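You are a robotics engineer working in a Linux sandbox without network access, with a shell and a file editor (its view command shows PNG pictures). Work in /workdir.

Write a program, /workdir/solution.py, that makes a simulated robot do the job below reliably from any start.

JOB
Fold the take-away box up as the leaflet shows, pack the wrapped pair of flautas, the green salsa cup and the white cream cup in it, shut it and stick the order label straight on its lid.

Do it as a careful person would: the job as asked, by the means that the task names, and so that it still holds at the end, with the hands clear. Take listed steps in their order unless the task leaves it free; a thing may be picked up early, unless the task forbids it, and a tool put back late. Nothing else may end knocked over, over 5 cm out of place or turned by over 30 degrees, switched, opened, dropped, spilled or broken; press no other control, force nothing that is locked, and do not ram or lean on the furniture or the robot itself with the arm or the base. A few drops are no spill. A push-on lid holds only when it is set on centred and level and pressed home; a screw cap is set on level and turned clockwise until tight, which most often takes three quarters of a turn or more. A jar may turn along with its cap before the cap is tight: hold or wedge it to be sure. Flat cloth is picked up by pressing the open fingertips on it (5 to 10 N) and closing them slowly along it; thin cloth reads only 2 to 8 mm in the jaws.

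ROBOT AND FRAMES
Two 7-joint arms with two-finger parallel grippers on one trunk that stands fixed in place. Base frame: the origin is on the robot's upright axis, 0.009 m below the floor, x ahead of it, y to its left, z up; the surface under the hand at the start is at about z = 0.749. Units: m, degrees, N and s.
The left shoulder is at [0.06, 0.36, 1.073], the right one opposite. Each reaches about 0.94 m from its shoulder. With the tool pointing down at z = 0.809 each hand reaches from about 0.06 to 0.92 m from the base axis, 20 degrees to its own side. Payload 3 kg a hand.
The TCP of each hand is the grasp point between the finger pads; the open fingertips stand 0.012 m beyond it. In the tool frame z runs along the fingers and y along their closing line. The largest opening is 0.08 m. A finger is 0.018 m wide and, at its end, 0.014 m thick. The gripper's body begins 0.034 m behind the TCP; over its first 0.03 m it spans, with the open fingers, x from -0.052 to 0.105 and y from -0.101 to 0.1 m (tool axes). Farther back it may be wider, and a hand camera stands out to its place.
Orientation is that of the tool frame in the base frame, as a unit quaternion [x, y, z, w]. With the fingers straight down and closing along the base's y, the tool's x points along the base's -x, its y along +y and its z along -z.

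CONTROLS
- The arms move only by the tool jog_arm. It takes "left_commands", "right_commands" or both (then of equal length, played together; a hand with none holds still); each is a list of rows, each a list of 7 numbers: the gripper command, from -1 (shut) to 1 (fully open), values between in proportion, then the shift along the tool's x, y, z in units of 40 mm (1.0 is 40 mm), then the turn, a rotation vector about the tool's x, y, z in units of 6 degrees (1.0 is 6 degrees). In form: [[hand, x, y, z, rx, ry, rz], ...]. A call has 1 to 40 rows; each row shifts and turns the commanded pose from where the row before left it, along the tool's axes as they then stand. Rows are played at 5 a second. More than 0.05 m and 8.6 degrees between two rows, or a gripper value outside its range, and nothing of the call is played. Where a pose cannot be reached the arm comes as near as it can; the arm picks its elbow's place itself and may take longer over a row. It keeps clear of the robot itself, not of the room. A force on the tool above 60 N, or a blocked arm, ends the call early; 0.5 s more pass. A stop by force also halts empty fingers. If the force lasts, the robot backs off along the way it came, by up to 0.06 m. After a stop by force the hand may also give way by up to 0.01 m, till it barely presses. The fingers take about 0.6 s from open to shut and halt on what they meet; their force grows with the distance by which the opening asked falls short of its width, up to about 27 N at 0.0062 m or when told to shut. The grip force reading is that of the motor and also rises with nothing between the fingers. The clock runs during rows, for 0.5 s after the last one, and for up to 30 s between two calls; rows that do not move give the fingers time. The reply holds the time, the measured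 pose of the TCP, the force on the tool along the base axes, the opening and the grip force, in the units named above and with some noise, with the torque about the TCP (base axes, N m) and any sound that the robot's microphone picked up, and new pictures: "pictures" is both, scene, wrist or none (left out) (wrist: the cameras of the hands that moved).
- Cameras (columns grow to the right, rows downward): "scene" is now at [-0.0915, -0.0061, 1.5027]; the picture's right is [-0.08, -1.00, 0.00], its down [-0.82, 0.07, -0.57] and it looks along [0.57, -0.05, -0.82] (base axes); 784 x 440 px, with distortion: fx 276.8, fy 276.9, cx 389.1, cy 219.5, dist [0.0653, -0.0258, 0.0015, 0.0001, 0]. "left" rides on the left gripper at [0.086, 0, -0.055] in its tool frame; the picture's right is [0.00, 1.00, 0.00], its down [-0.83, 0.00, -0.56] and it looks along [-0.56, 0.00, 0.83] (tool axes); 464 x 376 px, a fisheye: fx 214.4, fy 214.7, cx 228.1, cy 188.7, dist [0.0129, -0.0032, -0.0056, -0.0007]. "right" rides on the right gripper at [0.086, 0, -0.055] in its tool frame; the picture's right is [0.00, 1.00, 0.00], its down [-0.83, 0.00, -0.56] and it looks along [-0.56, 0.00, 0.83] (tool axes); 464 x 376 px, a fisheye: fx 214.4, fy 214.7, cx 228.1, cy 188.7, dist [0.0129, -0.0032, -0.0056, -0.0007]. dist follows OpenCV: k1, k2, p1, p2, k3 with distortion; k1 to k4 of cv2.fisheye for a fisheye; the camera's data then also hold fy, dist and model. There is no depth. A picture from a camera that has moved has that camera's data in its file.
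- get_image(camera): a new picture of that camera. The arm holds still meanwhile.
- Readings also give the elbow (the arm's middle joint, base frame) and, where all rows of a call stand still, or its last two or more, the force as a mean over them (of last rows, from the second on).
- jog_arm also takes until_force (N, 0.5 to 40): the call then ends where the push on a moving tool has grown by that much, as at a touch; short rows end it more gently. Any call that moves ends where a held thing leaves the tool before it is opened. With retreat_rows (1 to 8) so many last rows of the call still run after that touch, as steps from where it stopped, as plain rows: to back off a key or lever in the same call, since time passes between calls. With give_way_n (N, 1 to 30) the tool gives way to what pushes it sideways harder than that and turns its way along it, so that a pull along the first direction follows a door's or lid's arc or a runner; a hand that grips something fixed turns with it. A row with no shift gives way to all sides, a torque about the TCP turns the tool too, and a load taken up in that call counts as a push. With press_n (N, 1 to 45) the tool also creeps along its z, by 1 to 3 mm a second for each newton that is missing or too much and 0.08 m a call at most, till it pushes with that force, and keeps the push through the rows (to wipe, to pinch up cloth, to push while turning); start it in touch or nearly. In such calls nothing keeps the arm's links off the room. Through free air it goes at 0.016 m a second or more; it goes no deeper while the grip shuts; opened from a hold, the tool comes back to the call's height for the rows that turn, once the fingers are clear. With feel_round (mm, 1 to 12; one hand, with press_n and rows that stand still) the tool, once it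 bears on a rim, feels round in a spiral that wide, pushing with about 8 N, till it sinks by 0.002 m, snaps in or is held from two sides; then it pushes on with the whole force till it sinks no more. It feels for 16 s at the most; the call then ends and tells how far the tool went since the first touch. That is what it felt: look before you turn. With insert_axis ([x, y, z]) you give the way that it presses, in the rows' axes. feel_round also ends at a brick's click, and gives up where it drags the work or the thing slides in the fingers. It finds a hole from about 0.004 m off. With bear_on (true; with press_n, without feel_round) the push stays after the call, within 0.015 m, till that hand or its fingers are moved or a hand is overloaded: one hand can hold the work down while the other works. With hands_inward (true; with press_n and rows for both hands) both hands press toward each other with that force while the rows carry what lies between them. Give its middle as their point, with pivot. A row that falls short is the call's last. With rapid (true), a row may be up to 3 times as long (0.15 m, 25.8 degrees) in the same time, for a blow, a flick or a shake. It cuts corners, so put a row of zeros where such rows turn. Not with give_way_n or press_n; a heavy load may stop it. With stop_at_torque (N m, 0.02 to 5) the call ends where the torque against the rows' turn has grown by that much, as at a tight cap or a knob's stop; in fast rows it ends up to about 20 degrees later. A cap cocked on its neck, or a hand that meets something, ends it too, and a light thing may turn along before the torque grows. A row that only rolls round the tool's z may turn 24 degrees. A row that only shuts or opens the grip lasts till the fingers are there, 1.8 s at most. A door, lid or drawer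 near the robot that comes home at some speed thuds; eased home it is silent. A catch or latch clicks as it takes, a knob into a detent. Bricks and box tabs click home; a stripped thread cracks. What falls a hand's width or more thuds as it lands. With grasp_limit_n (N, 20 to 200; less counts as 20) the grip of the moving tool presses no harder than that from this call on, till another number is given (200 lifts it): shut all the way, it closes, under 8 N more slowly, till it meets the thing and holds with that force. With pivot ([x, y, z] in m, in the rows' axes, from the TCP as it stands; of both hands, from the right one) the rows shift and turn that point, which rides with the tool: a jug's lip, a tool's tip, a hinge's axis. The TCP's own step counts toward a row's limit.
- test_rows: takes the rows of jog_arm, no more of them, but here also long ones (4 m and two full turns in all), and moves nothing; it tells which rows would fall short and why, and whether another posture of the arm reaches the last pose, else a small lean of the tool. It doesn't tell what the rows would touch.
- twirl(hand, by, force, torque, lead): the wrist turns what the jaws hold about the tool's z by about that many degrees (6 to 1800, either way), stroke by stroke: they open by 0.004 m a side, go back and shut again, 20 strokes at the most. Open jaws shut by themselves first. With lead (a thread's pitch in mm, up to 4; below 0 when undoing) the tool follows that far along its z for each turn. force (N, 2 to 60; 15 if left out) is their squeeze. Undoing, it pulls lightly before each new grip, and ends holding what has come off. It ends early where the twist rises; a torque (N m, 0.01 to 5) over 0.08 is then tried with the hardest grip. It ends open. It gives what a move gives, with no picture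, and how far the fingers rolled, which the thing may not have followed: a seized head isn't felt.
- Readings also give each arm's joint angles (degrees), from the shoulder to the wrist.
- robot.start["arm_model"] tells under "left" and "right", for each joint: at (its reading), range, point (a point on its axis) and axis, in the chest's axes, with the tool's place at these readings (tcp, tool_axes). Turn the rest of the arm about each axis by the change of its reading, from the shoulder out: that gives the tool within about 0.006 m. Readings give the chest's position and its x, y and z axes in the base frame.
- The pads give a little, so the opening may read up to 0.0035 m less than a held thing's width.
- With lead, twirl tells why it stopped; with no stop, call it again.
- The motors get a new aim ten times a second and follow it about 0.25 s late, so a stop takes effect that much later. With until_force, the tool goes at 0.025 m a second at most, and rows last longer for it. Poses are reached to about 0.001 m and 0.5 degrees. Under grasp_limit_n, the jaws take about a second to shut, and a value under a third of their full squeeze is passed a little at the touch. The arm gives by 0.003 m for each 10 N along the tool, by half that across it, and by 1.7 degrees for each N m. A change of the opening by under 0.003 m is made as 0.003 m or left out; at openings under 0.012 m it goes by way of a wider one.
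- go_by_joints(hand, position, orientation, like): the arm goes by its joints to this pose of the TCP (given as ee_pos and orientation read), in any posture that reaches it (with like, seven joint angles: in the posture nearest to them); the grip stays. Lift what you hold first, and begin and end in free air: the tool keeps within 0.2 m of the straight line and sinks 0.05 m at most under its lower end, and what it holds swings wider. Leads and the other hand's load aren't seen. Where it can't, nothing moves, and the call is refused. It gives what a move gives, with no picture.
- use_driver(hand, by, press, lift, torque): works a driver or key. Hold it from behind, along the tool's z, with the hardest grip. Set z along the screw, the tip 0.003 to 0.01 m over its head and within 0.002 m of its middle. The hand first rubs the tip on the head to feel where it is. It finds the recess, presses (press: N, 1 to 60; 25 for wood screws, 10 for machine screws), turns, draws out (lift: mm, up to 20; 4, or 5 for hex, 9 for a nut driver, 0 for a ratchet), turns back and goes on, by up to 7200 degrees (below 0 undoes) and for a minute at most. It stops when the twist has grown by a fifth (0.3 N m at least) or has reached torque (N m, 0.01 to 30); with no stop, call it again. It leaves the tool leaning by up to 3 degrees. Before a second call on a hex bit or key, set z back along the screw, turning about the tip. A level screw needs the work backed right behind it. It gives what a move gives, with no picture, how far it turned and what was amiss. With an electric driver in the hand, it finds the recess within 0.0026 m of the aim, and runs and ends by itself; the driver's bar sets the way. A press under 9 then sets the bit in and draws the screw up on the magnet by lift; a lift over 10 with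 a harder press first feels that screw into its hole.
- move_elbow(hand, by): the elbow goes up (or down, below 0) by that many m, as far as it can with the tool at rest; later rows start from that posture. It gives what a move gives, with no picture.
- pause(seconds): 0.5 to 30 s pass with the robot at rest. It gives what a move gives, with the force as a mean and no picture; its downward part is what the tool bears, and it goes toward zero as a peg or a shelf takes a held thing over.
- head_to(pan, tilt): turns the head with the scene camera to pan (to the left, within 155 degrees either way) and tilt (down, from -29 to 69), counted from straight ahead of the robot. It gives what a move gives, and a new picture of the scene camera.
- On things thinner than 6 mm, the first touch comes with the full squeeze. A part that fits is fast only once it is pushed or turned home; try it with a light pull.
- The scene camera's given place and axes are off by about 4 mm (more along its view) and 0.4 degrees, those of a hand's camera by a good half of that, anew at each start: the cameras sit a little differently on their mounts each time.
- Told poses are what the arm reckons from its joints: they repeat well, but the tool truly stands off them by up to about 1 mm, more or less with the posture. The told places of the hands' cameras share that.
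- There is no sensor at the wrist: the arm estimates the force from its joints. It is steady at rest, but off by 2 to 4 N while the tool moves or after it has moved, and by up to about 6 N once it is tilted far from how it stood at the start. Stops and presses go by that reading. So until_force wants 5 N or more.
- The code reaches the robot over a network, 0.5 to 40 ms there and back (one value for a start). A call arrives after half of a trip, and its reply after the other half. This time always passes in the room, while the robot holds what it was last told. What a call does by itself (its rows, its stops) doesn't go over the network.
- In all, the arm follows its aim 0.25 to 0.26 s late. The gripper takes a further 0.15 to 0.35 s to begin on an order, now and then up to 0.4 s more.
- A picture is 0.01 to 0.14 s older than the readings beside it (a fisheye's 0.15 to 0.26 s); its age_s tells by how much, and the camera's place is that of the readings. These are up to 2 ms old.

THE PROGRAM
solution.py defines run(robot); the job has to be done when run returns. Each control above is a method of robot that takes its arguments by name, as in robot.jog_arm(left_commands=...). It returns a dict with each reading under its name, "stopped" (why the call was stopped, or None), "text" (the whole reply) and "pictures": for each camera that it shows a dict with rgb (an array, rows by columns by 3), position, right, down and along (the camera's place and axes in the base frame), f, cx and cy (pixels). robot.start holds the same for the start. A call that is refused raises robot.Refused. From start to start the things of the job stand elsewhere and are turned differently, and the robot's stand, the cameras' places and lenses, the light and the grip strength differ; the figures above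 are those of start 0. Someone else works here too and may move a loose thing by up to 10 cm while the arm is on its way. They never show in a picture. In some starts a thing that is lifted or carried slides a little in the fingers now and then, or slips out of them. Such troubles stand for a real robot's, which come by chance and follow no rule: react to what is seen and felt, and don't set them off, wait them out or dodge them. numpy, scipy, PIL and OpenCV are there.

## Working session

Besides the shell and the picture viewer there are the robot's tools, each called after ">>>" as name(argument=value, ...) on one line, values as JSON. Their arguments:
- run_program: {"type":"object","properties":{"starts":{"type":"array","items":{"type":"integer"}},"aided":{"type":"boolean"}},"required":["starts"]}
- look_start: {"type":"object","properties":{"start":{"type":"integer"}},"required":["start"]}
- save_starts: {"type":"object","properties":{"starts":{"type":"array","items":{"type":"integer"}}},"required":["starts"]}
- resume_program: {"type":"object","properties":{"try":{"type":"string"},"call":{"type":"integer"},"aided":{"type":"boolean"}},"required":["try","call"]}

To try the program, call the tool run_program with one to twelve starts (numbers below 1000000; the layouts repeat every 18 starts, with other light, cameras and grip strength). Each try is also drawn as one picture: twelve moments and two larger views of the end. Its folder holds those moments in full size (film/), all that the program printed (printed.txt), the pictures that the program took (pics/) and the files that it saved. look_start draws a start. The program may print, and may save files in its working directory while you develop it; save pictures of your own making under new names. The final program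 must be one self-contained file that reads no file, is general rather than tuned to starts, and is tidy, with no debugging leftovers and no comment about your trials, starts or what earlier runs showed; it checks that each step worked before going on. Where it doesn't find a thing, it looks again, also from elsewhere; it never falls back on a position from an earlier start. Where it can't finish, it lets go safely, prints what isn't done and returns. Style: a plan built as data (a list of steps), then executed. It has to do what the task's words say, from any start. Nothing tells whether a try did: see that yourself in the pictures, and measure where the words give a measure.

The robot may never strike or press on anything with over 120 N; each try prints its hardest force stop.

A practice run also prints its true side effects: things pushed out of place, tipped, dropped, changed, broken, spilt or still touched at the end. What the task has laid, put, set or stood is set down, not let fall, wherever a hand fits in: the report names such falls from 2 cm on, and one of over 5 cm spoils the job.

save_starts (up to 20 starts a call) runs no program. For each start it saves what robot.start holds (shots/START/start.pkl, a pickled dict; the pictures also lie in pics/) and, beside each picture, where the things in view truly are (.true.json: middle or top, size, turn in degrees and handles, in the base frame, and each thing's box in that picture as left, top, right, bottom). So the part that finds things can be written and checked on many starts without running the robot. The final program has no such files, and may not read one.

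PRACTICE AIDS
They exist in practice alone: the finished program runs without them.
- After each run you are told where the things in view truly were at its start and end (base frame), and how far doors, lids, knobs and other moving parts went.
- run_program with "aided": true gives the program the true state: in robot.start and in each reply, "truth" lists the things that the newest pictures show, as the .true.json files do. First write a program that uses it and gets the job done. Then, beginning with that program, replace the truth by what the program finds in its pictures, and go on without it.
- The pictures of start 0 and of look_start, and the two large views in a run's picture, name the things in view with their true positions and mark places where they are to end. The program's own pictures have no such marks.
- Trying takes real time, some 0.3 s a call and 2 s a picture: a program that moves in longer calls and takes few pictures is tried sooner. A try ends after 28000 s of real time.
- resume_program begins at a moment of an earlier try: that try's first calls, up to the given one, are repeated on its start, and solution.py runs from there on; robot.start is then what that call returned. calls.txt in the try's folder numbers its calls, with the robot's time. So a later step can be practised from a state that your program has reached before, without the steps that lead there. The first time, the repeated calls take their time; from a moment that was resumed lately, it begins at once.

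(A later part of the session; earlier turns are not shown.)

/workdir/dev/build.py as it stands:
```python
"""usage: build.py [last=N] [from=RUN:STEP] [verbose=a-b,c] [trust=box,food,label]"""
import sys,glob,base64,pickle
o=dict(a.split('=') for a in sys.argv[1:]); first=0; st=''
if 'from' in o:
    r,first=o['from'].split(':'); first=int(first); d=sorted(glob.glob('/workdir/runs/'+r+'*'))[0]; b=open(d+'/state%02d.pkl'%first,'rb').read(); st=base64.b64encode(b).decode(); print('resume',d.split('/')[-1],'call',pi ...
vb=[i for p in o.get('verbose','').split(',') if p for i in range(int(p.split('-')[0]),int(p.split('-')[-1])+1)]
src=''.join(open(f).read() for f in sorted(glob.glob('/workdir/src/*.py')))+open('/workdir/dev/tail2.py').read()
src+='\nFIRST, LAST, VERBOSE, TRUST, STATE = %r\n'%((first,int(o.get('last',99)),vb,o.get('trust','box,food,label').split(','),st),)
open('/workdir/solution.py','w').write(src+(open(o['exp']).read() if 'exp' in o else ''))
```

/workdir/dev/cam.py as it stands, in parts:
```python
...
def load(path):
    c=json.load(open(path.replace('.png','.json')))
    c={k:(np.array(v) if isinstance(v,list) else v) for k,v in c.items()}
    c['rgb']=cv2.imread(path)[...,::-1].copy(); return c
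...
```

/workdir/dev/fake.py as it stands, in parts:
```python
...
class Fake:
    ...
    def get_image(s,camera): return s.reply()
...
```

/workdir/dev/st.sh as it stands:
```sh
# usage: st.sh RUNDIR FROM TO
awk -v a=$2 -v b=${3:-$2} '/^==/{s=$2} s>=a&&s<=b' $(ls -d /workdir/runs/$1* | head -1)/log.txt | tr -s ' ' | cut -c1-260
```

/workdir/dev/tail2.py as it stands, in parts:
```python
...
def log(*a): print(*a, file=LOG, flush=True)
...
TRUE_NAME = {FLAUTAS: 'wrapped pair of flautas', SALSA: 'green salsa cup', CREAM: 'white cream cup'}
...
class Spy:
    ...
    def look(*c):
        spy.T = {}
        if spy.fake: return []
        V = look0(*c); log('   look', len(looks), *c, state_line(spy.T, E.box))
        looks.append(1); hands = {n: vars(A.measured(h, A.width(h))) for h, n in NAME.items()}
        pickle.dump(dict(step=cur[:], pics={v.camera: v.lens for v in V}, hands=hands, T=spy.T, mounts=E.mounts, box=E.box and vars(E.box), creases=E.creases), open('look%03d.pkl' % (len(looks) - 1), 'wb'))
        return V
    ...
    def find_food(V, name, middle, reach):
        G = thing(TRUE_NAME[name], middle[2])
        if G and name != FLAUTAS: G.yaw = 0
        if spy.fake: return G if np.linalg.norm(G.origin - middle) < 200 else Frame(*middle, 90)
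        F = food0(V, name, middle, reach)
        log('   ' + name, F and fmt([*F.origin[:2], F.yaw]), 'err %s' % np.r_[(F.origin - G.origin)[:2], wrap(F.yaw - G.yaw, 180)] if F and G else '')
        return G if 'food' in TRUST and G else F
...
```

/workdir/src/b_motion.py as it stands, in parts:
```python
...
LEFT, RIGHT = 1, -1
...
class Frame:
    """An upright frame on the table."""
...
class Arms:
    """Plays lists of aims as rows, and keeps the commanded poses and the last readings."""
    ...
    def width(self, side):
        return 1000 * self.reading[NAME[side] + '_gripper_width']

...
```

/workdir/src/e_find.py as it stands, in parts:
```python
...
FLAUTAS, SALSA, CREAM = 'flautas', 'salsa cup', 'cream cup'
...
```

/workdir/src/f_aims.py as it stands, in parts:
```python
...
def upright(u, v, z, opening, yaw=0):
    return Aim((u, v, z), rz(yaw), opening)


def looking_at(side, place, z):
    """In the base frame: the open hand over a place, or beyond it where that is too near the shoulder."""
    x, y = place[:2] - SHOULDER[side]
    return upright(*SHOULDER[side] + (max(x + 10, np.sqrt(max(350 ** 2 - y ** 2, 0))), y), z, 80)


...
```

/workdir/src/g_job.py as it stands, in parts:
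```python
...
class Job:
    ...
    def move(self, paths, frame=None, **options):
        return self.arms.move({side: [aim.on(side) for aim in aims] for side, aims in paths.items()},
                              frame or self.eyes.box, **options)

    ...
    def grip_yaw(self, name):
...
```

```bash
cd /workdir && sed -i 's#/workdir/runs/$1\*/log.txt#$(ls -d /workdir/runs/$1* | head -1)/log.txt#' dev/st.sh && sed -i "s#d=glob.glob('/workdir/runs/'+r+'\*')\[0\]#d=sorted(glob.glob('/workdir/runs/'+r+'*'))[0]#" dev/build.py && sh dev/st.sh 073_start13 25 27; cat dev/vt.py; cat dev/mont.py
```

```text
== 25 pack the flautas @176
 t308 L[490 468 935] d[1 1 3] w79.9 
 look 16 left box[2 1 1] y0 t0 BW=90 L=-59 RLW=81
 flautas [499 518 -23] err [-1. 1. -1.]
 salsa cup [429 450 0] err [1. 3. 0.]
 cream cup [504 418 0] err [2. 1. 0.]
 t310 L[0 0 110] w69.9 
 look 17 left box[2 1 1] y0 t0 BW=90 RLW=81
 flautas [499 518 -22] err [-1. 1. 0.]
 t312 L[0 0 40] w69.9 
 look 18 left box[2 1 1] y0 t0 BW=90 RLW=81
 flautas [503 517 -23] err [ 3. 0. -1.]
 t315 L[0 0 8] w69.9 
 t318 L[0 0 8] w48.1 g19 
 t320 L[0 0 105] w48.1 g19 
 t324 L[-20 0 120] w48.1 g18 
 t326 L[0 0 38] w48.1 g19 
 t327 L[0 0 26] w48.1 g19 
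 t329 L[0 0 26] w58.1 
 t331 L[-40 0 90] w79.9 
 look 19 left box[1 1 1] y0 t0 BW=90 flaut[-0 -0 16] y-1 t0
 flautas [455 -21 -91] err [0.5 1.5 0. ]
 t334 L[-90 -0 30] w79.9 
 t337 L[-46 -0 20] w79.9 
 t338 L[-56 -0 100] w79.9 
 look 20 left box[2 1 1] y0 t0 BW=90 flaut[34 1 16] y-1 t0
 flautas [489 -19 -91] err [0. 2. 0.]
 t341 L[-56 200 150] w79.9 
== 26 pack the salsa cup @201
 t344 L[438 447 935] w79.9 
 look 21 left box[2 1 1] y0 t0 BW=90 L=-59 RLW=81 flaut[34 1 16] y-1 t0
 salsa cup [429 449 0] err [1. 2. 0.]
 cream cup [504 418 0] err [2. 1. 0.]
 t346 L[0 0 110] w79.9 
 look 22 left box[2 1 1] y0 t0 BW=90 L=-59 RLW=81 flaut[34 1 16] y-1 t0
 salsa cup [430 448 0] err [2. 1. 0.]
 t348 L[0 0 40] w79.9 
 look 23 left box[2 1 1] y0 t0 BW=90 L=-59 RLW=81 flaut[34 1 16] y-1 t0
 salsa cup [431 448 0] err [3. 1. 0.]
 t351 L[0 0 15] w79.9 
 t354 L[0 0 15] w39.4 g16 heard: crack 
 t356 L[0 0 105] w35.1 g16 
TROUBLE the left hand does not hold the salsa cup
 look 24 left right box[2 1 1] y0 t0 BW=90 L=-59 RLW=81 flaut[34 1 16] y-1 t0
"""helpers for offline vision tests"""
import sys, pickle, glob, json, time, numpy as np, cv2
sys.path.insert(0,'/workdir/dev')
from cols import truth
for f in sorted(glob.glob('/workdir/src/*.py')): exec(compile(open(f).read(),f,'exec'))
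np.set_printoptions(precision=1,suppress=True,linewidth=200)
def hands_of(r):
    out={}
    for n in ('left','right'):
        ax=Rotation.from_quat(r[n+'_orientation']).as_matrix()
        out[n]=Aim(1000*np.array(r[n+'_ee_pos'])+12*ax[:,2],ax@DOWN,1000*r[n+'_gripper_width'])
    return out
def start_views(s):
    r=pickle.load(open(f'/workdir/shots/{s}/start.pkl','rb'))
    return {c:View(c,p,np.zeros(6),hands_of(r)) for c,p in r['pictures'].items()}
def draw(v,polys=(),paint=None,sc=1.5,txt='',reach=3,fill=None):
    im=cv2.resize(np.uint8((v.rgb/255)**.8*255*(.5+.5*v.clear[...,None]))[...,::-1],None,fx=sc,fy=sc,interpolation=cv2.INTER_CUBIC)
    if fill: im[...,2]=np.maximum(im[...,2],cv2.resize(np.uint8(255*v.paint(fill)),im.shape[1::-1]))
    px=lambda p:tuple(np.int32(((p+.5)*sc-.5)*8).tolist())
    for P in polys:
        q=v.project(np.vstack([np.linspace(a,b,8) for a,b in zip(P,np.roll(P,-1,0))]))
        l=im.copy(); cv2.polylines(l,[np.int32(((q+.5)*sc-.5)*8)],True,(255,0,255),1,cv2.LINE_AA,3); im=cv2.addWeighted(l,.5,im,.5,0)
    if len(polys) and paint!='no':
        b,e,n,_=trace(v,polys,paint,reach)
        for p in e: cv2.circle(im,px(p),10,(0,0,255),-1,cv2.LINE_AA,3)
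    if v.camera!='scene': im=im[::-1,::-1].copy()
    cv2.putText(im,txt,(4,16),0,.5,(0,255,255),1); return im
def sheet(ims,cols=3,out='/workdir/tmp/m.png'):
    h=max(i.shape[0] for i in ims); w=max(i.shape[1] for i in ims); g=np.zeros((-(-len(ims)//cols)*h,cols*w,3),np.uint8)
    for k,im in enumerate(ims): g[k//cols*h:k//cols*h+im.shape[0],k%cols*w:k%cols*w+im.shape[1]]=im
    cv2.imwrite(out,g)
def load_look(f):
    d=pickle.load(open(f,'rb'))
    def mk(c,v): x=object.__new__(c); vars(x).update(v); return x
    hands={n:mk(Aim,v) for n,v in d['hands'].items()}
    d['views']=[View(c,p,d['mounts'][c].copy(),hands) for c,p in d['pics'].items()]
    d['box']=d['box'] and mk(Frame,d['box']); d['file']=f; return d
import sys, cv2, numpy as np
def mont(files, out, cols=2, sc=1.0):
    ims=[]
    for f in files:
        im=cv2.imread(f)
        if 'scene' not in f and 'film' not in f: im=im[::-1,::-1].copy()
        im=cv2.resize(im,None,fx=sc,fy=sc,interpolation=cv2.INTER_CUBIC)
        cv2.putText(im,f.split('/')[-1],(5,18),0,0.6,(0,255,255),2)
        ims.append(im)
    h=max(i.shape[0] for i in ims); w=max(i.shape[1] for i in ims)
    rows=-(-len(ims)//cols)
    g=np.zeros((rows*h,cols*w,3),np.uint8)
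    for k,im in enumerate(ims): g[k//cols*h:k//cols*h+im.shape[0],k%cols*w:k%cols*w+im.shape[1]]=im
    cv2.imwrite(out,g)
if __name__=='__main__':
    mont(sys.argv[3:],'/workdir/tmp/m.png',int(sys.argv[1]),float(sys.argv[2]))
```

```bash
cd /workdir && ls runs/073_start5 runs/073_start5/pics runs/073_start5/film; python - <<'E'
import json,glob
for s in range(18):
    T={t['name']:t for f in glob.glob(f'shots/{s}/pics/*.true.json') for t in (lambda d:d if isinstance(d,list) else d.get('things',d.get('truth')))(json.load(open(f)))}
    print(s,[[round(1000*x,1) for x in T[n]['size']] if n in T else None for n in ('wrapped pair of flautas','green salsa cup','white cream cup','order label')])
print(list(T))
E
```

```text
runs/073_start5:
calls.txt
film
film.png
joints.txt
log.txt
look000.pkl
look001.pkl
look002.pkl
look003.pkl
look004.pkl
look005.pkl
pics
printed.txt
solution.py
state00.pkl
state01.pkl

runs/073_start5/film:
00_0s.png
01_0s.png
02_8s.png
03_8s.png
04_8s.png
05_16s.png
06_16s.png
07_22s.png
08_22s.png
09_22s.png
10_27s.png
11_27s.png

runs/073_start5/pics:
000_left.json
000_left.png
000_right.json
000_right.png
000_scene.json
000_scene.png
003_left.json
003_left.png
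004_right.json
004_right.png
008_left.json
008_left.png
009_right.json
009_right.png
012_left.json
012_left.png
013_right.json
013_right.png
017_left.json
017_left.png
018_right.json
018_right.png
021_left.json
021_left.png
022_right.json
022_right.png
030_left.json
030_left.png
031_right.json
031_right.png
0 [[132.0, 50.0, 26.0], [58.0, 58.0, 25.0], [58.0, 58.0, 25.0], [76.0, 114.0, 0.0]]
1 [[132.0, 50.0, 26.0], [54.0, 54.0, 25.0], [54.0, 54.0, 25.0], [76.0, 114.0, 0.0]]
2 [[132.0, 50.0, 26.0], [57.0, 57.0, 24.0], [57.0, 57.0, 24.0], [76.0, 114.0, 0.0]]
3 [[132.0, 50.0, 26.0], [50.0, 50.0, 26.0], [50.0, 50.0, 26.0], [76.0, 114.0, 0.0]]
4 [[132.0, 50.0, 26.0], [52.0, 52.0, 25.0], [52.0, 52.0, 25.0], [76.0, 114.0, 0.0]]
5 [[132.0, 50.0, 26.0], [53.0, 53.0, 26.0], [53.0, 53.0, 26.0], [76.0, 114.0, 0.0]]
6 [[132.0, 50.0, 26.0], [58.0, 58.0, 24.0], [58.0, 58.0, 24.0], [76.0, 114.0, 0.0]]
7 [[132.0, 50.0, 26.0], [51.0, 51.0, 26.0], [51.0, 51.0, 26.0], [76.0, 114.0, 0.0]]
8 [[132.0, 50.0, 26.0], [59.0, 59.0, 24.0], [59.0, 59.0, 24.0], [76.0, 114.0, 0.0]]
9 [[132.0, 50.0, 26.0], [57.0, 57.0, 24.0], [57.0, 57.0, 24.0], [76.0, 114.0, 0.0]]
10 [[132.0, 50.0, 26.0], [52.0, 52.0, 23.0], [52.0, 52.0, 23.0], [76.0, 114.0, 0.0]]
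11 [[132.0, 50.0, 26.0], [53.0, 53.0, 26.0], [53.0, 53.0, 26.0], [76.0, 114.0, 0.0]]
12 [[132.0, 50.0, 26.0], [59.0, 59.0, 26.0], [59.0, 59.0, 26.0], [76.0, 114.0, 0.0]]
13 [[132.0, 50.0, 26.0], [52.0, 52.0, 24.0], [52.0, 52.0, 24.0], [76.0, 114.0, 0.0]]
14 [[132.0, 50.0, 26.0], [57.0, 57.0, 25.0], [57.0, 57.0, 25.0], [76.0, 114.0, 0.0]]
15 [[132.0, 50.0, 26.0], [54.0, 54.0, 25.0], [54.0, 54.0, 25.0], [76.0, 114.0, 0.0]]
16 [[132.0, 50.0, 26.0], [57.0, 57.0, 27.0], [57.0, 57.0, 27.0], [76.0, 114.0, 0.0]]
17 [[132.0, 50.0, 26.0], [54.0, 54.0, 25.0], [54.0, 54.0, 25.0], [76.0, 114.0, 0.0]]
['take-away box', 'wrapped pair of flautas', 'take-away box inside', 'green salsa cup', 'white cream cup', 'order label', 'pink prep board', 'take-away box right front ear', 'take-away box right outer wall', 'take-away box right wall top', 'take-away box right inner wall', 'take-away box front wall', 'take-away box left inner wall', 'take-away box right back ear', 'take-away box left wall top', 'label feeder']
```

```bash
cd /workdir && python dev/mont.py 2 1.3 runs/073_start5/film/09_22s.png runs/073_start5/film/11_27s.png runs/073_start5/pics/022_right.png runs/073_start5/pics/031_right.png; for r in 073_start0 073_start12 070_start14; do sh dev/st.sh $r 25 27 | grep ' g[0-9]' | cut -c1-80 | awk 'NR%5==1||NR%5==0'; done
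```

```text
 t340 L[0 0 8] w45.2 g16 
 t348 L[0 0 26] w45.2 g16 
 t375 L[0 0 15] w56.1 g16 
 t383 L[-24 -30 22] w55.8 g16 
 t407 L[0 0 15] w56.1 g15 
 t414 L[-24 30 22] w55.8 g15 
 t323 L[0 0 8] w48.1 g18 
 t331 L[0 0 26] w48.1 g18 
 t357 L[0 0 15] w56.4 g18 
 t365 L[-24 -30 22] w56.4 g18 
 t389 L[0 0 15] w56.4 g18 
 t396 L[-24 30 22] w56.4 g17 
 t328 L[0 0 8] w47.7 g16 
 t337 L[0 0 26] w47.7 g16 
 t365 L[0 0 15] w53.5 g16 
 t373 L[-24 -30 22] w53.5 g16 
 t398 L[0 0 15] w53.7 g16 
 t405 L[-24 30 22] w53.7 g16 
```

View /workdir/tmp/m.png

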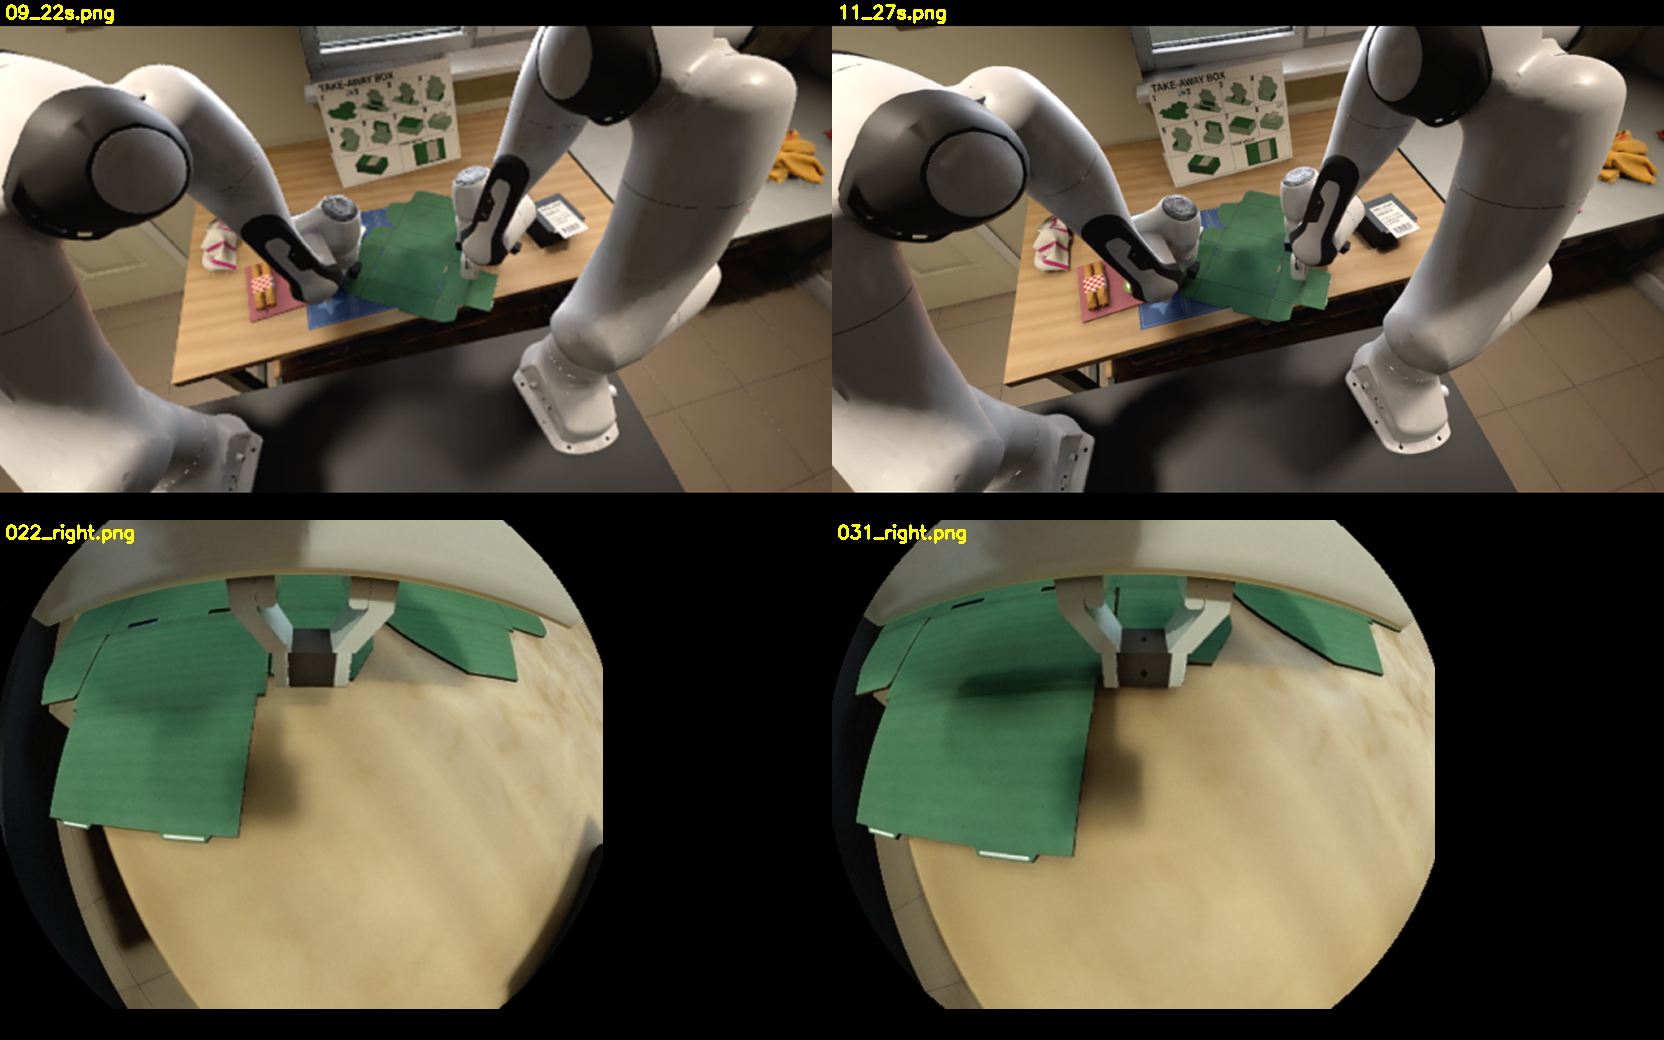

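```bash
cd /workdir && ls runs/073_start1/film runs/073_start1/pics | tr '\n' ' '; f=$(ls runs/073_start1/film/*); python dev/mont.py 2 1.2 $(echo "$f" | sed -n '8,11p')
```

```text
runs/073_start1/film: 00_0s.png 01_0s.png 02_6s.png 03_6s.png 04_15s.png 05_15s.png 06_22s.png 07_22s.png 08_27s.png 09_27s.png 10_31s.png 11_31s.png  runs/073_start1/pics: 000_left.json 000_left.png 000_right.json 000_right.png 000_scene.json 000_scene.png 003_left.json 003_left.png 004_right.json 004_right.png 008_left.json 008_left.png 009_right.json 009_right.png 012_left.json 012_left.png 013_right.json 013_right.png 017_left.json 017_left.png 018_right.json 018_right.png 021_left.json 021_left.png 022_right.json 022_right.png 032_left.json 032_left.png 033_right.json 033_right.png 035_left.json 035_left.png 036_right.json 036_right.png 
```

View /workdir/tmp/m.png

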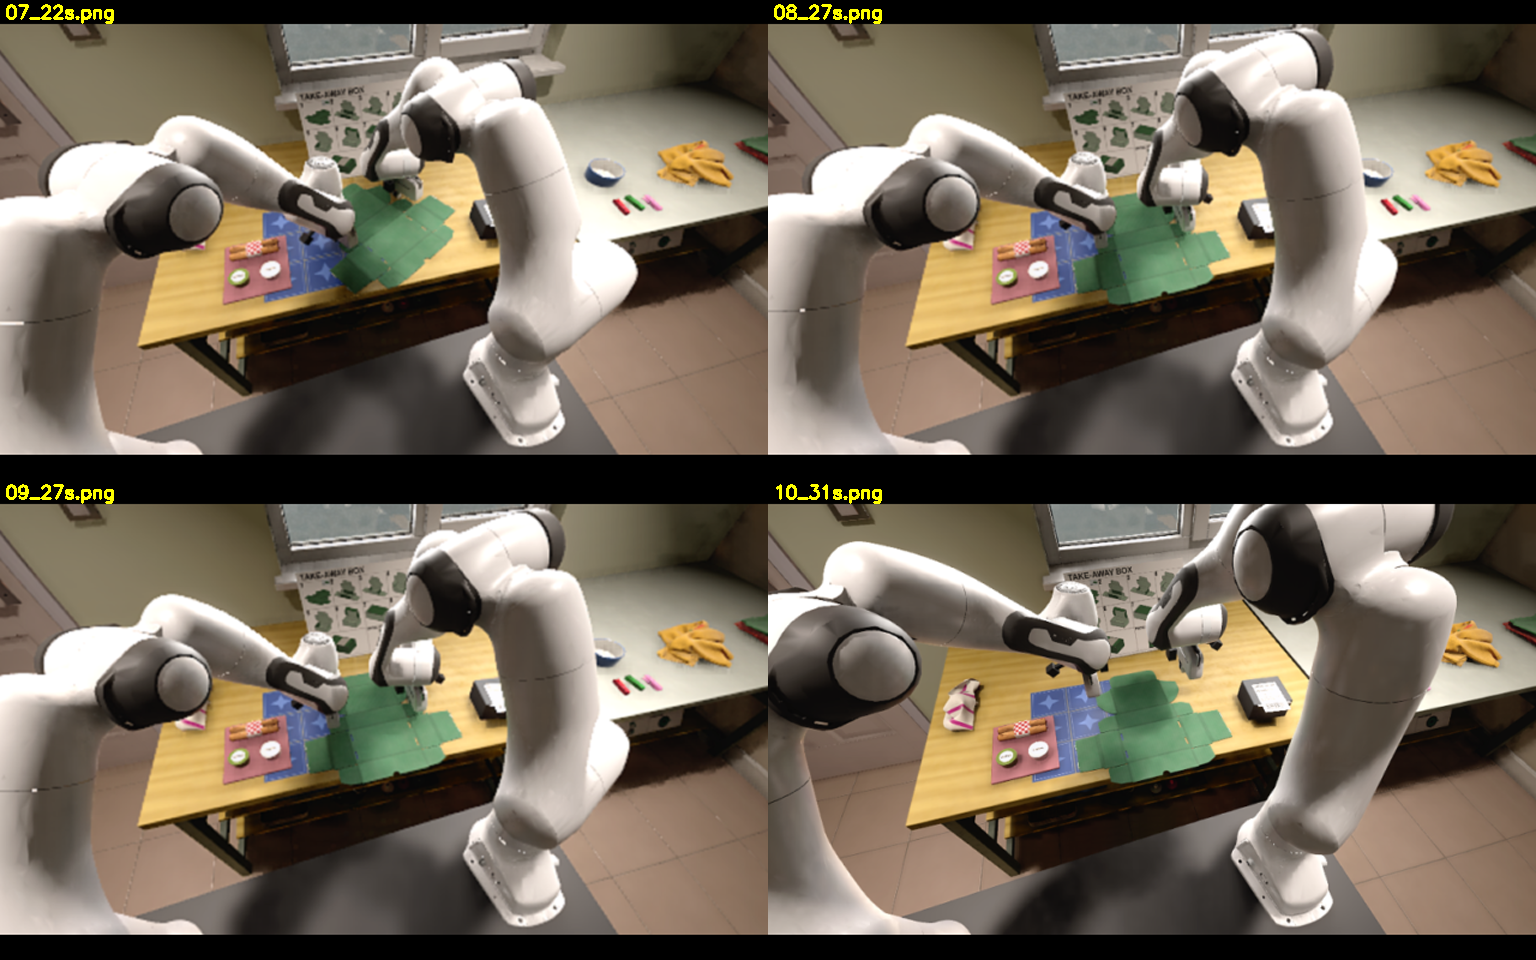

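```bash
cd /workdir && cat > tmp/e74.py <<'E'

def curve(job):
    A,E,R=job.arms,job.eyes,job.robot
    for name in (SALSA,CREAM,FLAUTAS):
        A.move({LEFT:[looking_at(LEFT,E.board.mean(0),E.box.origin[2]+190)]}); V=E.look('left')
        for o,f in E.food.items(): E.food[o]=E.find_food(V,o,f.origin,190)
        t=R.all[TRUE_NAME[name]]; D=1000*t['size'][1]; spot=Frame(*E.food[name].origin,job.grip_yaw(name)); z=8 if name==FLAUTAS else 15
        go=lambda z,w,**k: Arms.move(A,{LEFT:[upright(0,0,z,w)]},spot,**k)
        go(60,76); go(z,76,speed=60); out=[]
        for d in ((1,0,-1,-2,-3,-4,-5,-6) if name!=FLAUTAS else (2,0,-2,-3,-4,-6)):
            go(z,D+6,wait=2); go(z,D+d,wait=3)
            out.append('%d:%.1f/%.1f%s'%(d,A.width(LEFT)-D,A.reading['left_grasp_force'],'CRACK' if 'crack' in A.reading['text'] else ''))
            if 'crack' in A.reading['text']: break
            if d==-2:
                go(z+25,D+d,speed=100,wait=5); R.get_image(camera='left'); t=R.all[TRUE_NAME[name]]; out.append('(lift %.1f g%.1f)'%(1000*t['foot_top_z'][0]-spot.origin[2],A.reading['left_grasp_force'])); go(z,D+d,speed=40)
        log('CURVE',name,D,' '.join(out)); go(z,76,wait=3); go(80,76)
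PLAN=[PLAN[0],('curve',curve)]
E
python dev/build.py exp=tmp/e74.py
```

```text
(no output)
```

>>> run_program(starts=[13,3,12], aided=true)

```text
start 13: the program ran to its end; ended at 109 s after 78 calls; force stops 0; side effects: order salsa broken; order cream broken; picture: runs/074_start13/film.png
truly, at the start (base frame, m): take-away box middle [0.533, 0.114, 0.746], turned -134.0 degrees; wrapped pair of flautas middle [0.5, 0.517, 0.765], turned -22.0 degrees; take-away box inside top [0.536, 0.111, 0.748], turned -134.0 degrees; green salsa cup middle [0.428, 0.447, 0.765], turned -22.0 degrees; white cream cup middle [0.502, 0.417, 0.765], turned -22.0 degrees; order label middle [0.533, -0.37, 0.82], turned -63.0 degrees; take-away box right back ear middle [0.515, -0.038, 0.746], turned to 0.0 degrees (shut 90.0, open 0.0); take-away box right outer wall middle [0.443, 0.02, 0.746], turned to 0.0 degrees (shut 90.0, open 0.0); take-away box back wall middle [0.6, 0.05, 0.746], turned to -0.0 degrees (shut 90.0, open 0.0); take-away box right wall top middle [0.419, -0.006, 0.746], turned to 0.0 degrees (shut 90.0, open 0.0); take-away box right lid wing middle [0.591, -0.094, 0.746], turned to 0.0 degrees (shut 90.0, open 0.0); pink prep board middle [0.48, 0.468, 0.749], turned -22.0 degrees; take-away box right inner wall middle [0.396, -0.03, 0.746], turned to 0.0 degrees (shut 90.0, open 0.0); take-away box lid middle [0.666, -0.013, 0.746], turned to 0.0 degrees (shut 90.0, open 0.0); take-away box right front ear middle [0.382, 0.088, 0.746], turned to -0.0 degrees (shut 90.0, open 0.0); take-away box front wall middle [0.466, 0.178, 0.746], turned to 0.0 degrees (shut 90.0, open 0.0)
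truly, at the end (base frame, m): take-away box middle [0.533, 0.114, 0.746], turned -134.0 degrees; wrapped pair of flautas middle [0.499, 0.517, 0.765], turned -22.0 degrees; take-away box inside top [0.536, 0.111, 0.748], turned -134.0 degrees; green salsa cup middle [0.428, 0.447, 0.765], turned -23.0 degrees; white cream cup middle [0.502, 0.417, 0.765], turned -22.0 degrees; order label middle [0.533, -0.37, 0.82], turned -63.0 degrees; pink prep board middle [0.48, 0.468, 0.749], turned -22.0 degrees; take-away box right lid wing middle [0.591, -0.094, 0.746], turned to 0.0 degrees (shut 90.0, open 0.0); take-away box right back ear middle [0.515, -0.038, 0.746], turned to 0.0 degrees (shut 90.0, open 0.0); take-away box lid middle [0.666, -0.013, 0.746], turned to 0.0 degrees (shut 90.0, open 0.0); take-away box back wall middle [0.6, 0.05, 0.746], turned to -0.0 degrees (shut 90.0, open 0.0); take-away box tuck flap middle [0.73, -0.074, 0.746], turned to -0.0 degrees (shut 90.0, open 0.0); striped tortilla cloth middle [0.722, 0.547, 0.763], its own corners [[0.828, 0.513, 0.749], [0.776, 0.592, 0.752], [0.674, 0.519, 0.753], [0.759, 0.544, 0.767]], 19% lying open; take-away box right outer wall middle [0.443, 0.02, 0.746], turned to 0.0 degrees (shut 90.0, open 0.0); take-away box right wall top middle [0.419, -0.006, 0.746], turned to 0.0 degrees (shut 90.0, open 0.0); take-away box left front ear middle [0.551, 0.266, 0.746], turned to -0.0 degrees (shut 90.0, open 0.0)
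truly, parts that move: take-away box right back ear turns from 90 (shut) to 0 (open) degrees: 0 at the start, 0 to 0 on the way, 0 at the end; take-away box right outer wall turns from 90 (shut) to 0 (open) degrees: 0 at the start, 0 to 0 on the way, 0 at the end; take-away box back wall turns from 90 (shut) to 0 (open) degrees: -0 at the start, -0 to -0 on the way, -0 at the end; take-away box right wall top turns from 90 (shut) to 0 (open) degrees: 0 at the start, 0 to 0 on the way, 0 at the end; take-away box right lid wing turns from 90 (shut) to 0 (open) degrees: 0 at the start, 0 to 0 on the way, 0 at the end; take-away box right inner wall turns from 90 (shut) to 0 (open) degrees: 0 at the start, 0 to 0 on the way, 0 at the end; take-away box lid turns from 90 (shut) to 0 (open) degrees: 0 at the start, 0 to 0 on the way, 0 at the end; take-away box right front ear turns from 90 (shut) to 0 (open) degrees: -0 at the start, -0 to -0 on the way, -0 at the end

start 3: the program ran to its end; ended at 132 s after 87 calls; force stops 0; side effects: none; picture: runs/074_start3/film.png
truly, at the start (base frame, m): take-away box middle [0.405, -0.004, 0.738], turned -112.0 degrees; wrapped pair of flautas middle [0.313, 0.335, 0.758], turned 85.0 degrees; take-away box inside top [0.408, -0.006, 0.74], turned -112.0 degrees; green salsa cup middle [0.408, 0.286, 0.757], turned 85.0 degrees; white cream cup middle [0.415, 0.367, 0.757], turned 85.0 degrees; order label middle [0.51, -0.446, 0.812], turned -47.0 degrees; take-away box tuck flap middle [0.657, -0.106, 0.738], turned to -0.0 degrees (shut 90.0, open 0.0); take-away box left inner wall middle [0.479, 0.181, 0.738], turned to 0.0 degrees (shut 90.0, open 0.0); take-away box left wall top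 middle [0.466, 0.149, 0.738], turned to 0.0 degrees (shut 90.0, open 0.0); pink prep board middle [0.37, 0.33, 0.741], turned 85.0 degrees; take-away box lid middle [0.576, -0.073, 0.738], turned to -0.0 degrees (shut 90.0, open 0.0); take-away box right lid wing middle [0.535, -0.176, 0.738], turned to 0.0 degrees (shut 90.0, open 0.0); take-away box left outer wall middle [0.453, 0.117, 0.738], turned to 0.0 degrees (shut 90.0, open 0.0); take-away box left front ear middle [0.365, 0.144, 0.738], turned to -0.0 degrees (shut 90.0, open 0.0); take-away box left back ear middle [0.535, 0.075, 0.738], turned to 0.0 degrees (shut 90.0, open 0.0); striped tortilla cloth middle [0.578, 0.501, 0.755], its own corners [[0.688, 0.477, 0.741], [0.628, 0.551, 0.743], [0.534, 0.468, 0.744], [0.616, 0.501, 0.759]], 19% lying open
truly, at the end (base frame, m): take-away box middle [0.405, -0.004, 0.738], turned -112.0 degrees; wrapped pair of flautas middle [0.312, 0.335, 0.758], turned 85.0 degrees; take-away box inside top [0.408, -0.006, 0.74], turned -112.0 degrees; green salsa cup middle [0.408, 0.285, 0.757], turned 85.0 degrees; white cream cup middle [0.415, 0.366, 0.757], turned 84.0 degrees; order label middle [0.51, -0.446, 0.812], turned -47.0 degrees; pink prep board middle [0.37, 0.33, 0.741], turned 85.0 degrees; take-away box right back ear middle [0.444, -0.152, 0.738], turned to 0.0 degrees (shut 90.0, open 0.0); take-away box right lid wing middle [0.535, -0.176, 0.738], turned to 0.0 degrees (shut 90.0, open 0.0); take-away box left front ear middle [0.365, 0.144, 0.738], turned to -0.0 degrees (shut 90.0, open 0.0); take-away box right outer wall middle [0.356, -0.125, 0.738], turned to 0.0 degrees (shut 90.0, open 0.0); take-away box back wall middle [0.491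, -0.039, 0.738], turned to -0.0 degrees (shut 90.0, open 0.0); take-away box right wall top middle [0.343, -0.157, 0.738], turned to 0.0 degrees (shut 90.0, open 0.0); take-away box lid middle [0.576, -0.073, 0.738], turned to -0.0 degrees (shut 90.0, open 0.0); take-away box right inner wall middle [0.33, -0.189, 0.738], turned to 0.0 degrees (shut 90.0, open 0.0); take-away box left inner wall middle [0.479, 0.181, 0.738], turned to 0.0 degrees (shut 90.0, open 0.0)
truly, parts that move: take-away box tuck flap turns from 90 (shut) to 0 (open) degrees: -0 at the start, -0 to -0 on the way, -0 at the end; take-away box left inner wall turns from 90 (shut) to 0 (open) degrees: 0 at the start, 0 to 0 on the way, 0 at the end; take-away box left wall top turns from 90 (shut) to 0 (open) degrees: 0 at the start, 0 to 0 on the way, 0 at the end; take-away box lid turns from 90 (shut) to 0 (open) degrees: -0 at the start, -0 to -0 on the way, -0 at the end; take-away box right lid wing turns from 90 (shut) to 0 (open) degrees: 0 at the start, 0 to 0 on the way, 0 at the end; take-away box left outer wall turns from 90 (shut) to 0 (open) degrees: 0 at the start, 0 to 0 on the way, 0 at the end; take-away box left front ear turns from 90 (shut) to 0 (open) degrees: -0 at the start, -0 to -0 on the way, -0 at the end; take-away box left back ear turns from 90 (shut) to 0 (open) degrees: 0 at the start, 0 to 0 on the way, 0 at the end

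start 12: the program ran to its end; ended at 123 s after 86 calls; force stops 0; side effects: none; picture: runs/074_start12/film.png
truly, at the start (base frame, m): take-away box middle [0.587, -0.03, 0.735], turned -119.0 degrees; wrapped pair of flautas middle [0.617, 0.378, 0.754], turned -74.0 degrees; take-away box inside top [0.591, -0.032, 0.736], turned -119.0 degrees; green salsa cup middle [0.517, 0.39, 0.754], turned -74.0 degrees; white cream cup middle [0.538, 0.314, 0.754], turned -74.0 degrees; order label middle [0.573, -0.389, 0.809], turned -72.0 degrees; pink prep board middle [0.565, 0.363, 0.737], turned -74.0 degrees; take-away box right back ear middle [0.608, -0.182, 0.735], turned to 0.0 degrees (shut 90.0, open 0.0); take-away box right outer wall middle [0.524, -0.144, 0.735], turned to 0.0 degrees (shut 90.0, open 0.0); take-away box right wall top middle [0.507, -0.175, 0.735], turned to 0.0 degrees (shut 90.0, open 0.0); take-away box right inner wall middle [0.491, -0.205, 0.735], turned to 0.0 degrees (shut 90.0, open 0.0); take-away box right lid wing middle [0.696, -0.217, 0.735], turned to 0.0 degrees (shut 90.0, open 0.0); take-away box back wall middle [0.669, -0.075, 0.735], turned to -0.0 degrees (shut 90.0, open 0.0); label feeder middle [0.597, -0.381, 0.771], turned -72.0 degrees; take-away box right front ear middle [0.448, -0.093, 0.735], turned to -0.0 degrees (shut 90.0, open 0.0); take-away box lid middle [0.749, -0.12, 0.735], turned to -0.0 degrees (shut 90.0, open 0.0)
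truly, at the end (base frame, m): take-away box middle [0.587, -0.03, 0.735], turned -119.0 degrees; wrapped pair of flautas middle [0.619, 0.378, 0.754], turned -73.0 degrees; take-away box inside top [0.591, -0.032, 0.736], turned -119.0 degrees; green salsa cup middle [0.517, 0.391, 0.754], turned -74.0 degrees; white cream cup middle [0.577, 0.325, 0.754], turned -70.0 degrees; order label middle [0.573, -0.389, 0.809], turned -72.0 degrees; pink prep board middle [0.566, 0.363, 0.737], turned -74.0 degrees; take-away box right lid wing middle [0.696, -0.217, 0.735], turned to 0.0 degrees (shut 90.0, open 0.0); take-away box right back ear middle [0.608, -0.182, 0.735], turned to 0.0 degrees (shut 90.0, open 0.0); striped tortilla cloth middle [0.745, 0.53, 0.751], its own corners [[0.853, 0.5, 0.737], [0.797, 0.577, 0.74], [0.698, 0.5, 0.741], [0.782, 0.529, 0.756]], 19% lying open; take-away box lid middle [0.749, -0.12, 0.735], turned to -0.0 degrees (shut 90.0, open 0.0); take-away box back wall middle [0.669, -0.075, 0.735], turned to -0.0 degrees (shut 90.0, open 0.0); label feeder middle [0.597, -0.381, 0.771], turned -72.0 degrees; take-away box right outer wall middle [0.524, -0.144, 0.735], turned to 0.0 degrees (shut 90.0, open 0.0); take-away box right wall top middle [0.507, -0.175, 0.735], turned to 0.0 degrees (shut 90.0, open 0.0); take-away box right inner wall middle [0.491, -0.205, 0.735], turned to 0.0 degrees (shut 90.0, open 0.0)
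truly, parts that move: take-away box right back ear turns from 90 (shut) to 0 (open) degrees: 0 at the start, 0 to 0 on the way, 0 at the end; take-away box right outer wall turns from 90 (shut) to 0 (open) degrees: 0 at the start, 0 to 0 on the way, 0 at the end; take-away box right wall top turns from 90 (shut) to 0 (open) degrees: 0 at the start, 0 to 0 on the way, 0 at the end; take-away box right inner wall turns from 90 (shut) to 0 (open) degrees: 0 at the start, 0 to 0 on the way, 0 at the end; take-away box right lid wing turns from 90 (shut) to 0 (open) degrees: 0 at the start, 0 to 0 on the way, 0 at the end; take-away box back wall turns from 90 (shut) to 0 (open) degrees: -0 at the start, -0 to -0 on the way, -0 at the end; take-away box right front ear turns from 90 (shut) to 0 (open) degrees: -0 at the start, -0 to -0 on the way, -0 at the end; take-away box lid turns from 90 (shut) to 0 (open) degrees: -0 at the start, -0 to -0 on the way, -0 at the end
```

```bash
cd /workdir && grep -h -A8 'TROUBLE' runs/074*/log.txt; grep -h CURVE runs/074*/log.txt
```

```text
CURVE salsa cup 59.0 1:1.0/0.1 0:0.1/0.0 -1:-0.5/1.6 -2:-0.9/3.7 (lift 25.0 g3.9) -3:-1.0/4.8 -4:-1.2/6.7 -5:-1.6/8.0 -6:-1.8/11.5
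CURVE cream cup 59.0 1:1.0/0.8 0:0.1/0.1 -1:-1.0/0.1 -2:-1.8/0.0 (lift -1.0 g0.1) -3:-2.8/0.3 -4:-3.9/0.0 -5:-5.0/0.0 -6:-5.8/0.6
CURVE flautas 50.0 2:2.1/0.0 0:0.2/0.1 -2:-0.4/3.5 (lift 24.0 g3.5) -3:-0.8/6.8 -4:-1.2/8.9 -6:-1.5/14.0
CURVE salsa cup 52.0 1:0.9/0.1 0:0.1/0.1 -1:-1.0/0.6 -2:-2.9/2.9 (lift 27.1 g3.4) -3:-3.1/3.8 -4:-4.5/0.1 -5:-5.3/0.0 -6:-6.1/0.7
CURVE cream cup 52.0 1:0.9/0.1 0:-0.2/0.1 -1:-1.0/0.6 -2:-1.8/0.1CRACK
CURVE flautas 50.0 2:2.1/0.1 0:0.2/0.0 -2:-0.9/6.3 (lift 27.1 g6.4) -3:-1.1/8.5 -4:-1.4/11.9 -6:-1.7/16.5
CURVE salsa cup 50.0 1:0.9/0.1 0:0.2/0.0 -1:-3.5/15.4 -2:-3.6/17.8 (lift 24.2 g17.6) -3:-1.5/5.2 -4:-2.1/6.7 -5:-2.7/9.2 -6:-3.1/10.6
CURVE cream cup 50.0 1:0.9/0.0 0:0.0/0.2 -1:-0.4/1.1 -2:-1.2/3.4 (lift 25.2 g2.8) -3:-1.5/3.6 -4:-2.1/6.0 -5:-2.7/9.3 -6:-3.1/10.8
CURVE flautas 50.0 2:2.1/0.0 0:0.0/0.4 -2:-0.8/2.7 (lift 24.2 g2.5) -3:-1.5/6.0 -4:-1.7/8.2 -6:-2.3/12.2
```

```bash
cd /workdir && cat > tmp/e75.py <<'E'

def curve(job):
    A,E,R=job.arms,job.eyes,job.robot
    for name in (SALSA,CREAM):
        A.move({LEFT:[looking_at(LEFT,E.board.mean(0),E.box.origin[2]+190)]}); V=E.look('left')
        for o,f in E.food.items(): E.food[o]=E.find_food(V,o,f.origin,190)
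        t=R.all[TRUE_NAME[name]]; D=1000*t['size'][1]; spot=Frame(*E.food[name].origin[:2],1000*t['foot_top_z'][0],job.grip_yaw(name))
        go=lambda z,w,**k: Arms.move(A,{LEFT:[upright(0,0,z,w)]},spot,**k)
        go(60,76); log('CURVE',t)
        for z in (20,17,15,13,10,6,3):
            go(z,D+8,speed=60); out=[]
            for d in (-1,-1.5,-2,-3,-4.5):
                go(z,D+6,wait=2); go(z,D+d,wait=4)
                out.append('%.1f:%.1f/%.1f%s'%(d,A.width(LEFT)-D,A.reading['left_grasp_force'],'CRACK' if 'crack' in A.reading['text'] else ''))
            log('CURVE',name,z,' '.join(out)); go(z,D+8,wait=2)
        go(z,76,wait=3); R.get_image(camera='left'); go(80,76)
PLAN=[PLAN[0],('curve',curve)]
E
python dev/build.py exp=tmp/e75.py; grep -n -i 'crack' runs/074_start13/calls.txt | cut -c1-200; sed -n 20,40p runs/074_start13/calls.txt | cut -c1-160
```

```text
20 26.9 s jog_arm
21 28.4 s jog_arm
22 29.9 s jog_arm
23 36.0 s jog_arm
24 37.3 s jog_arm
25 39.2 s jog_arm
26 41.1 s jog_arm
27 41.1 s get_image
28 42.4 s jog_arm
29 43.9 s jog_arm
30 45.2 s jog_arm
31 45.9 s jog_arm
32 47.4 s jog_arm
33 49.0 s jog_arm
34 49.4 s jog_arm
35 50.6 s jog_arm
36 52.1 s jog_arm
37 53.6 s jog_arm
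38 55.1 s jog_arm
39 56.8 s jog_arm
40 58.5 s jog_arm
```

>>> run_program(starts=[3], aided=true)

```text
start 3: the program ran to its end; ended at 297 s after 202 calls; force stops 0; side effects: none; picture: runs/075_start3/film.png
truly, at the start (base frame, m): take-away box middle [0.405, -0.004, 0.738], turned -112.0 degrees; wrapped pair of flautas middle [0.313, 0.335, 0.758], turned 85.0 degrees; take-away box inside top [0.408, -0.006, 0.74], turned -112.0 degrees; green salsa cup middle [0.408, 0.286, 0.757], turned 85.0 degrees; white cream cup middle [0.415, 0.367, 0.757], turned 85.0 degrees; order label middle [0.51, -0.446, 0.812], turned -47.0 degrees; take-away box tuck flap middle [0.657, -0.106, 0.738], turned to -0.0 degrees (shut 90.0, open 0.0); take-away box left inner wall middle [0.479, 0.181, 0.738], turned to 0.0 degrees (shut 90.0, open 0.0); take-away box left wall top middle [0.466, 0.149, 0.738], turned to 0.0 degrees (shut 90.0, open 0.0); pink prep board middle [0.37, 0.33, 0.741], turned 85.0 degrees; take-away box lid middle [0.576, -0.073, 0.738], turned to -0.0 degrees (shut 90.0, open 0.0); take-away box right lid wing middle [0.535, -0.176, 0.738], turned to 0.0 degrees (shut 90.0, open 0.0); take-away box left outer wall middle [0.453, 0.117, 0.738], turned to 0.0 degrees (shut 90.0, open 0.0); take-away box left front ear middle [0.365, 0.144, 0.738], turned to -0.0 degrees (shut 90.0, open 0.0); take-away box left back ear middle [0.535, 0.075, 0.738], turned to 0.0 degrees (shut 90.0, open 0.0); striped tortilla cloth middle [0.578, 0.501, 0.755], its own corners [[0.688, 0.477, 0.741], [0.628, 0.551, 0.743], [0.534, 0.468, 0.744], [0.616, 0.501, 0.759]], 19% lying open
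truly, at the end (base frame, m): take-away box middle [0.405, -0.004, 0.738], turned -112.0 degrees; wrapped pair of flautas middle [0.313, 0.335, 0.758], turned 85.0 degrees; take-away box inside top [0.408, -0.006, 0.74], turned -112.0 degrees; green salsa cup middle [0.409, 0.284, 0.757], turned 88.0 degrees; white cream cup middle [0.415, 0.367, 0.757], turned 84.0 degrees; order label middle [0.51, -0.446, 0.812], turned -47.0 degrees; pink prep board middle [0.37, 0.33, 0.741], turned 85.0 degrees; take-away box right back ear middle [0.444, -0.152, 0.738], turned to 0.0 degrees (shut 90.0, open 0.0); take-away box right lid wing middle [0.535, -0.176, 0.738], turned to 0.0 degrees (shut 90.0, open 0.0); take-away box left inner wall middle [0.479, 0.181, 0.738], turned to 0.0 degrees (shut 90.0, open 0.0); take-away box right outer wall middle [0.356, -0.125, 0.738], turned to 0.0 degrees (shut 90.0, open 0.0); striped tortilla cloth middle [0.578, 0.501, 0.755], its own corners [[0.688, 0.477, 0.741], [0.628, 0.551, 0.743], [0.534, 0.468, 0.744], [0.616, 0.501, 0.759]], 19% lying open; take-away box back wall middle [0.491, -0.039, 0.738], turned to -0.0 degrees (shut 90.0, open 0.0); take-away box right wall top middle [0.343, -0.157, 0.738], turned to 0.0 degrees (shut 90.0, open 0.0); take-away box lid middle [0.576, -0.073, 0.738], turned to -0.0 degrees (shut 90.0, open 0.0); take-away box right inner wall middle [0.33, -0.189, 0.738], turned to 0.0 degrees (shut 90.0, open 0.0)
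truly, parts that move: take-away box tuck flap turns from 90 (shut) to 0 (open) degrees: -0 at the start, -0 to -0 on the way, -0 at the end; take-away box left inner wall turns from 90 (shut) to 0 (open) degrees: 0 at the start, 0 to 0 on the way, 0 at the end; take-away box left wall top turns from 90 (shut) to 0 (open) degrees: 0 at the start, 0 to 0 on the way, 0 at the end; take-away box lid turns from 90 (shut) to 0 (open) degrees: -0 at the start, -0 to -0 on the way, -0 at the end; take-away box right lid wing turns from 90 (shut) to 0 (open) degrees: 0 at the start, 0 to 0 on the way, 0 at the end; take-away box left outer wall turns from 90 (shut) to 0 (open) degrees: 0 at the start, 0 to 0 on the way, 0 at the end; take-away box left front ear turns from 90 (shut) to 0 (open) degrees: -0 at the start, -0 to -0 on the way, -0 at the end; take-away box left back ear turns from 90 (shut) to 0 (open) degrees: 0 at the start, 0 to 0 on the way, 0 at the end
```

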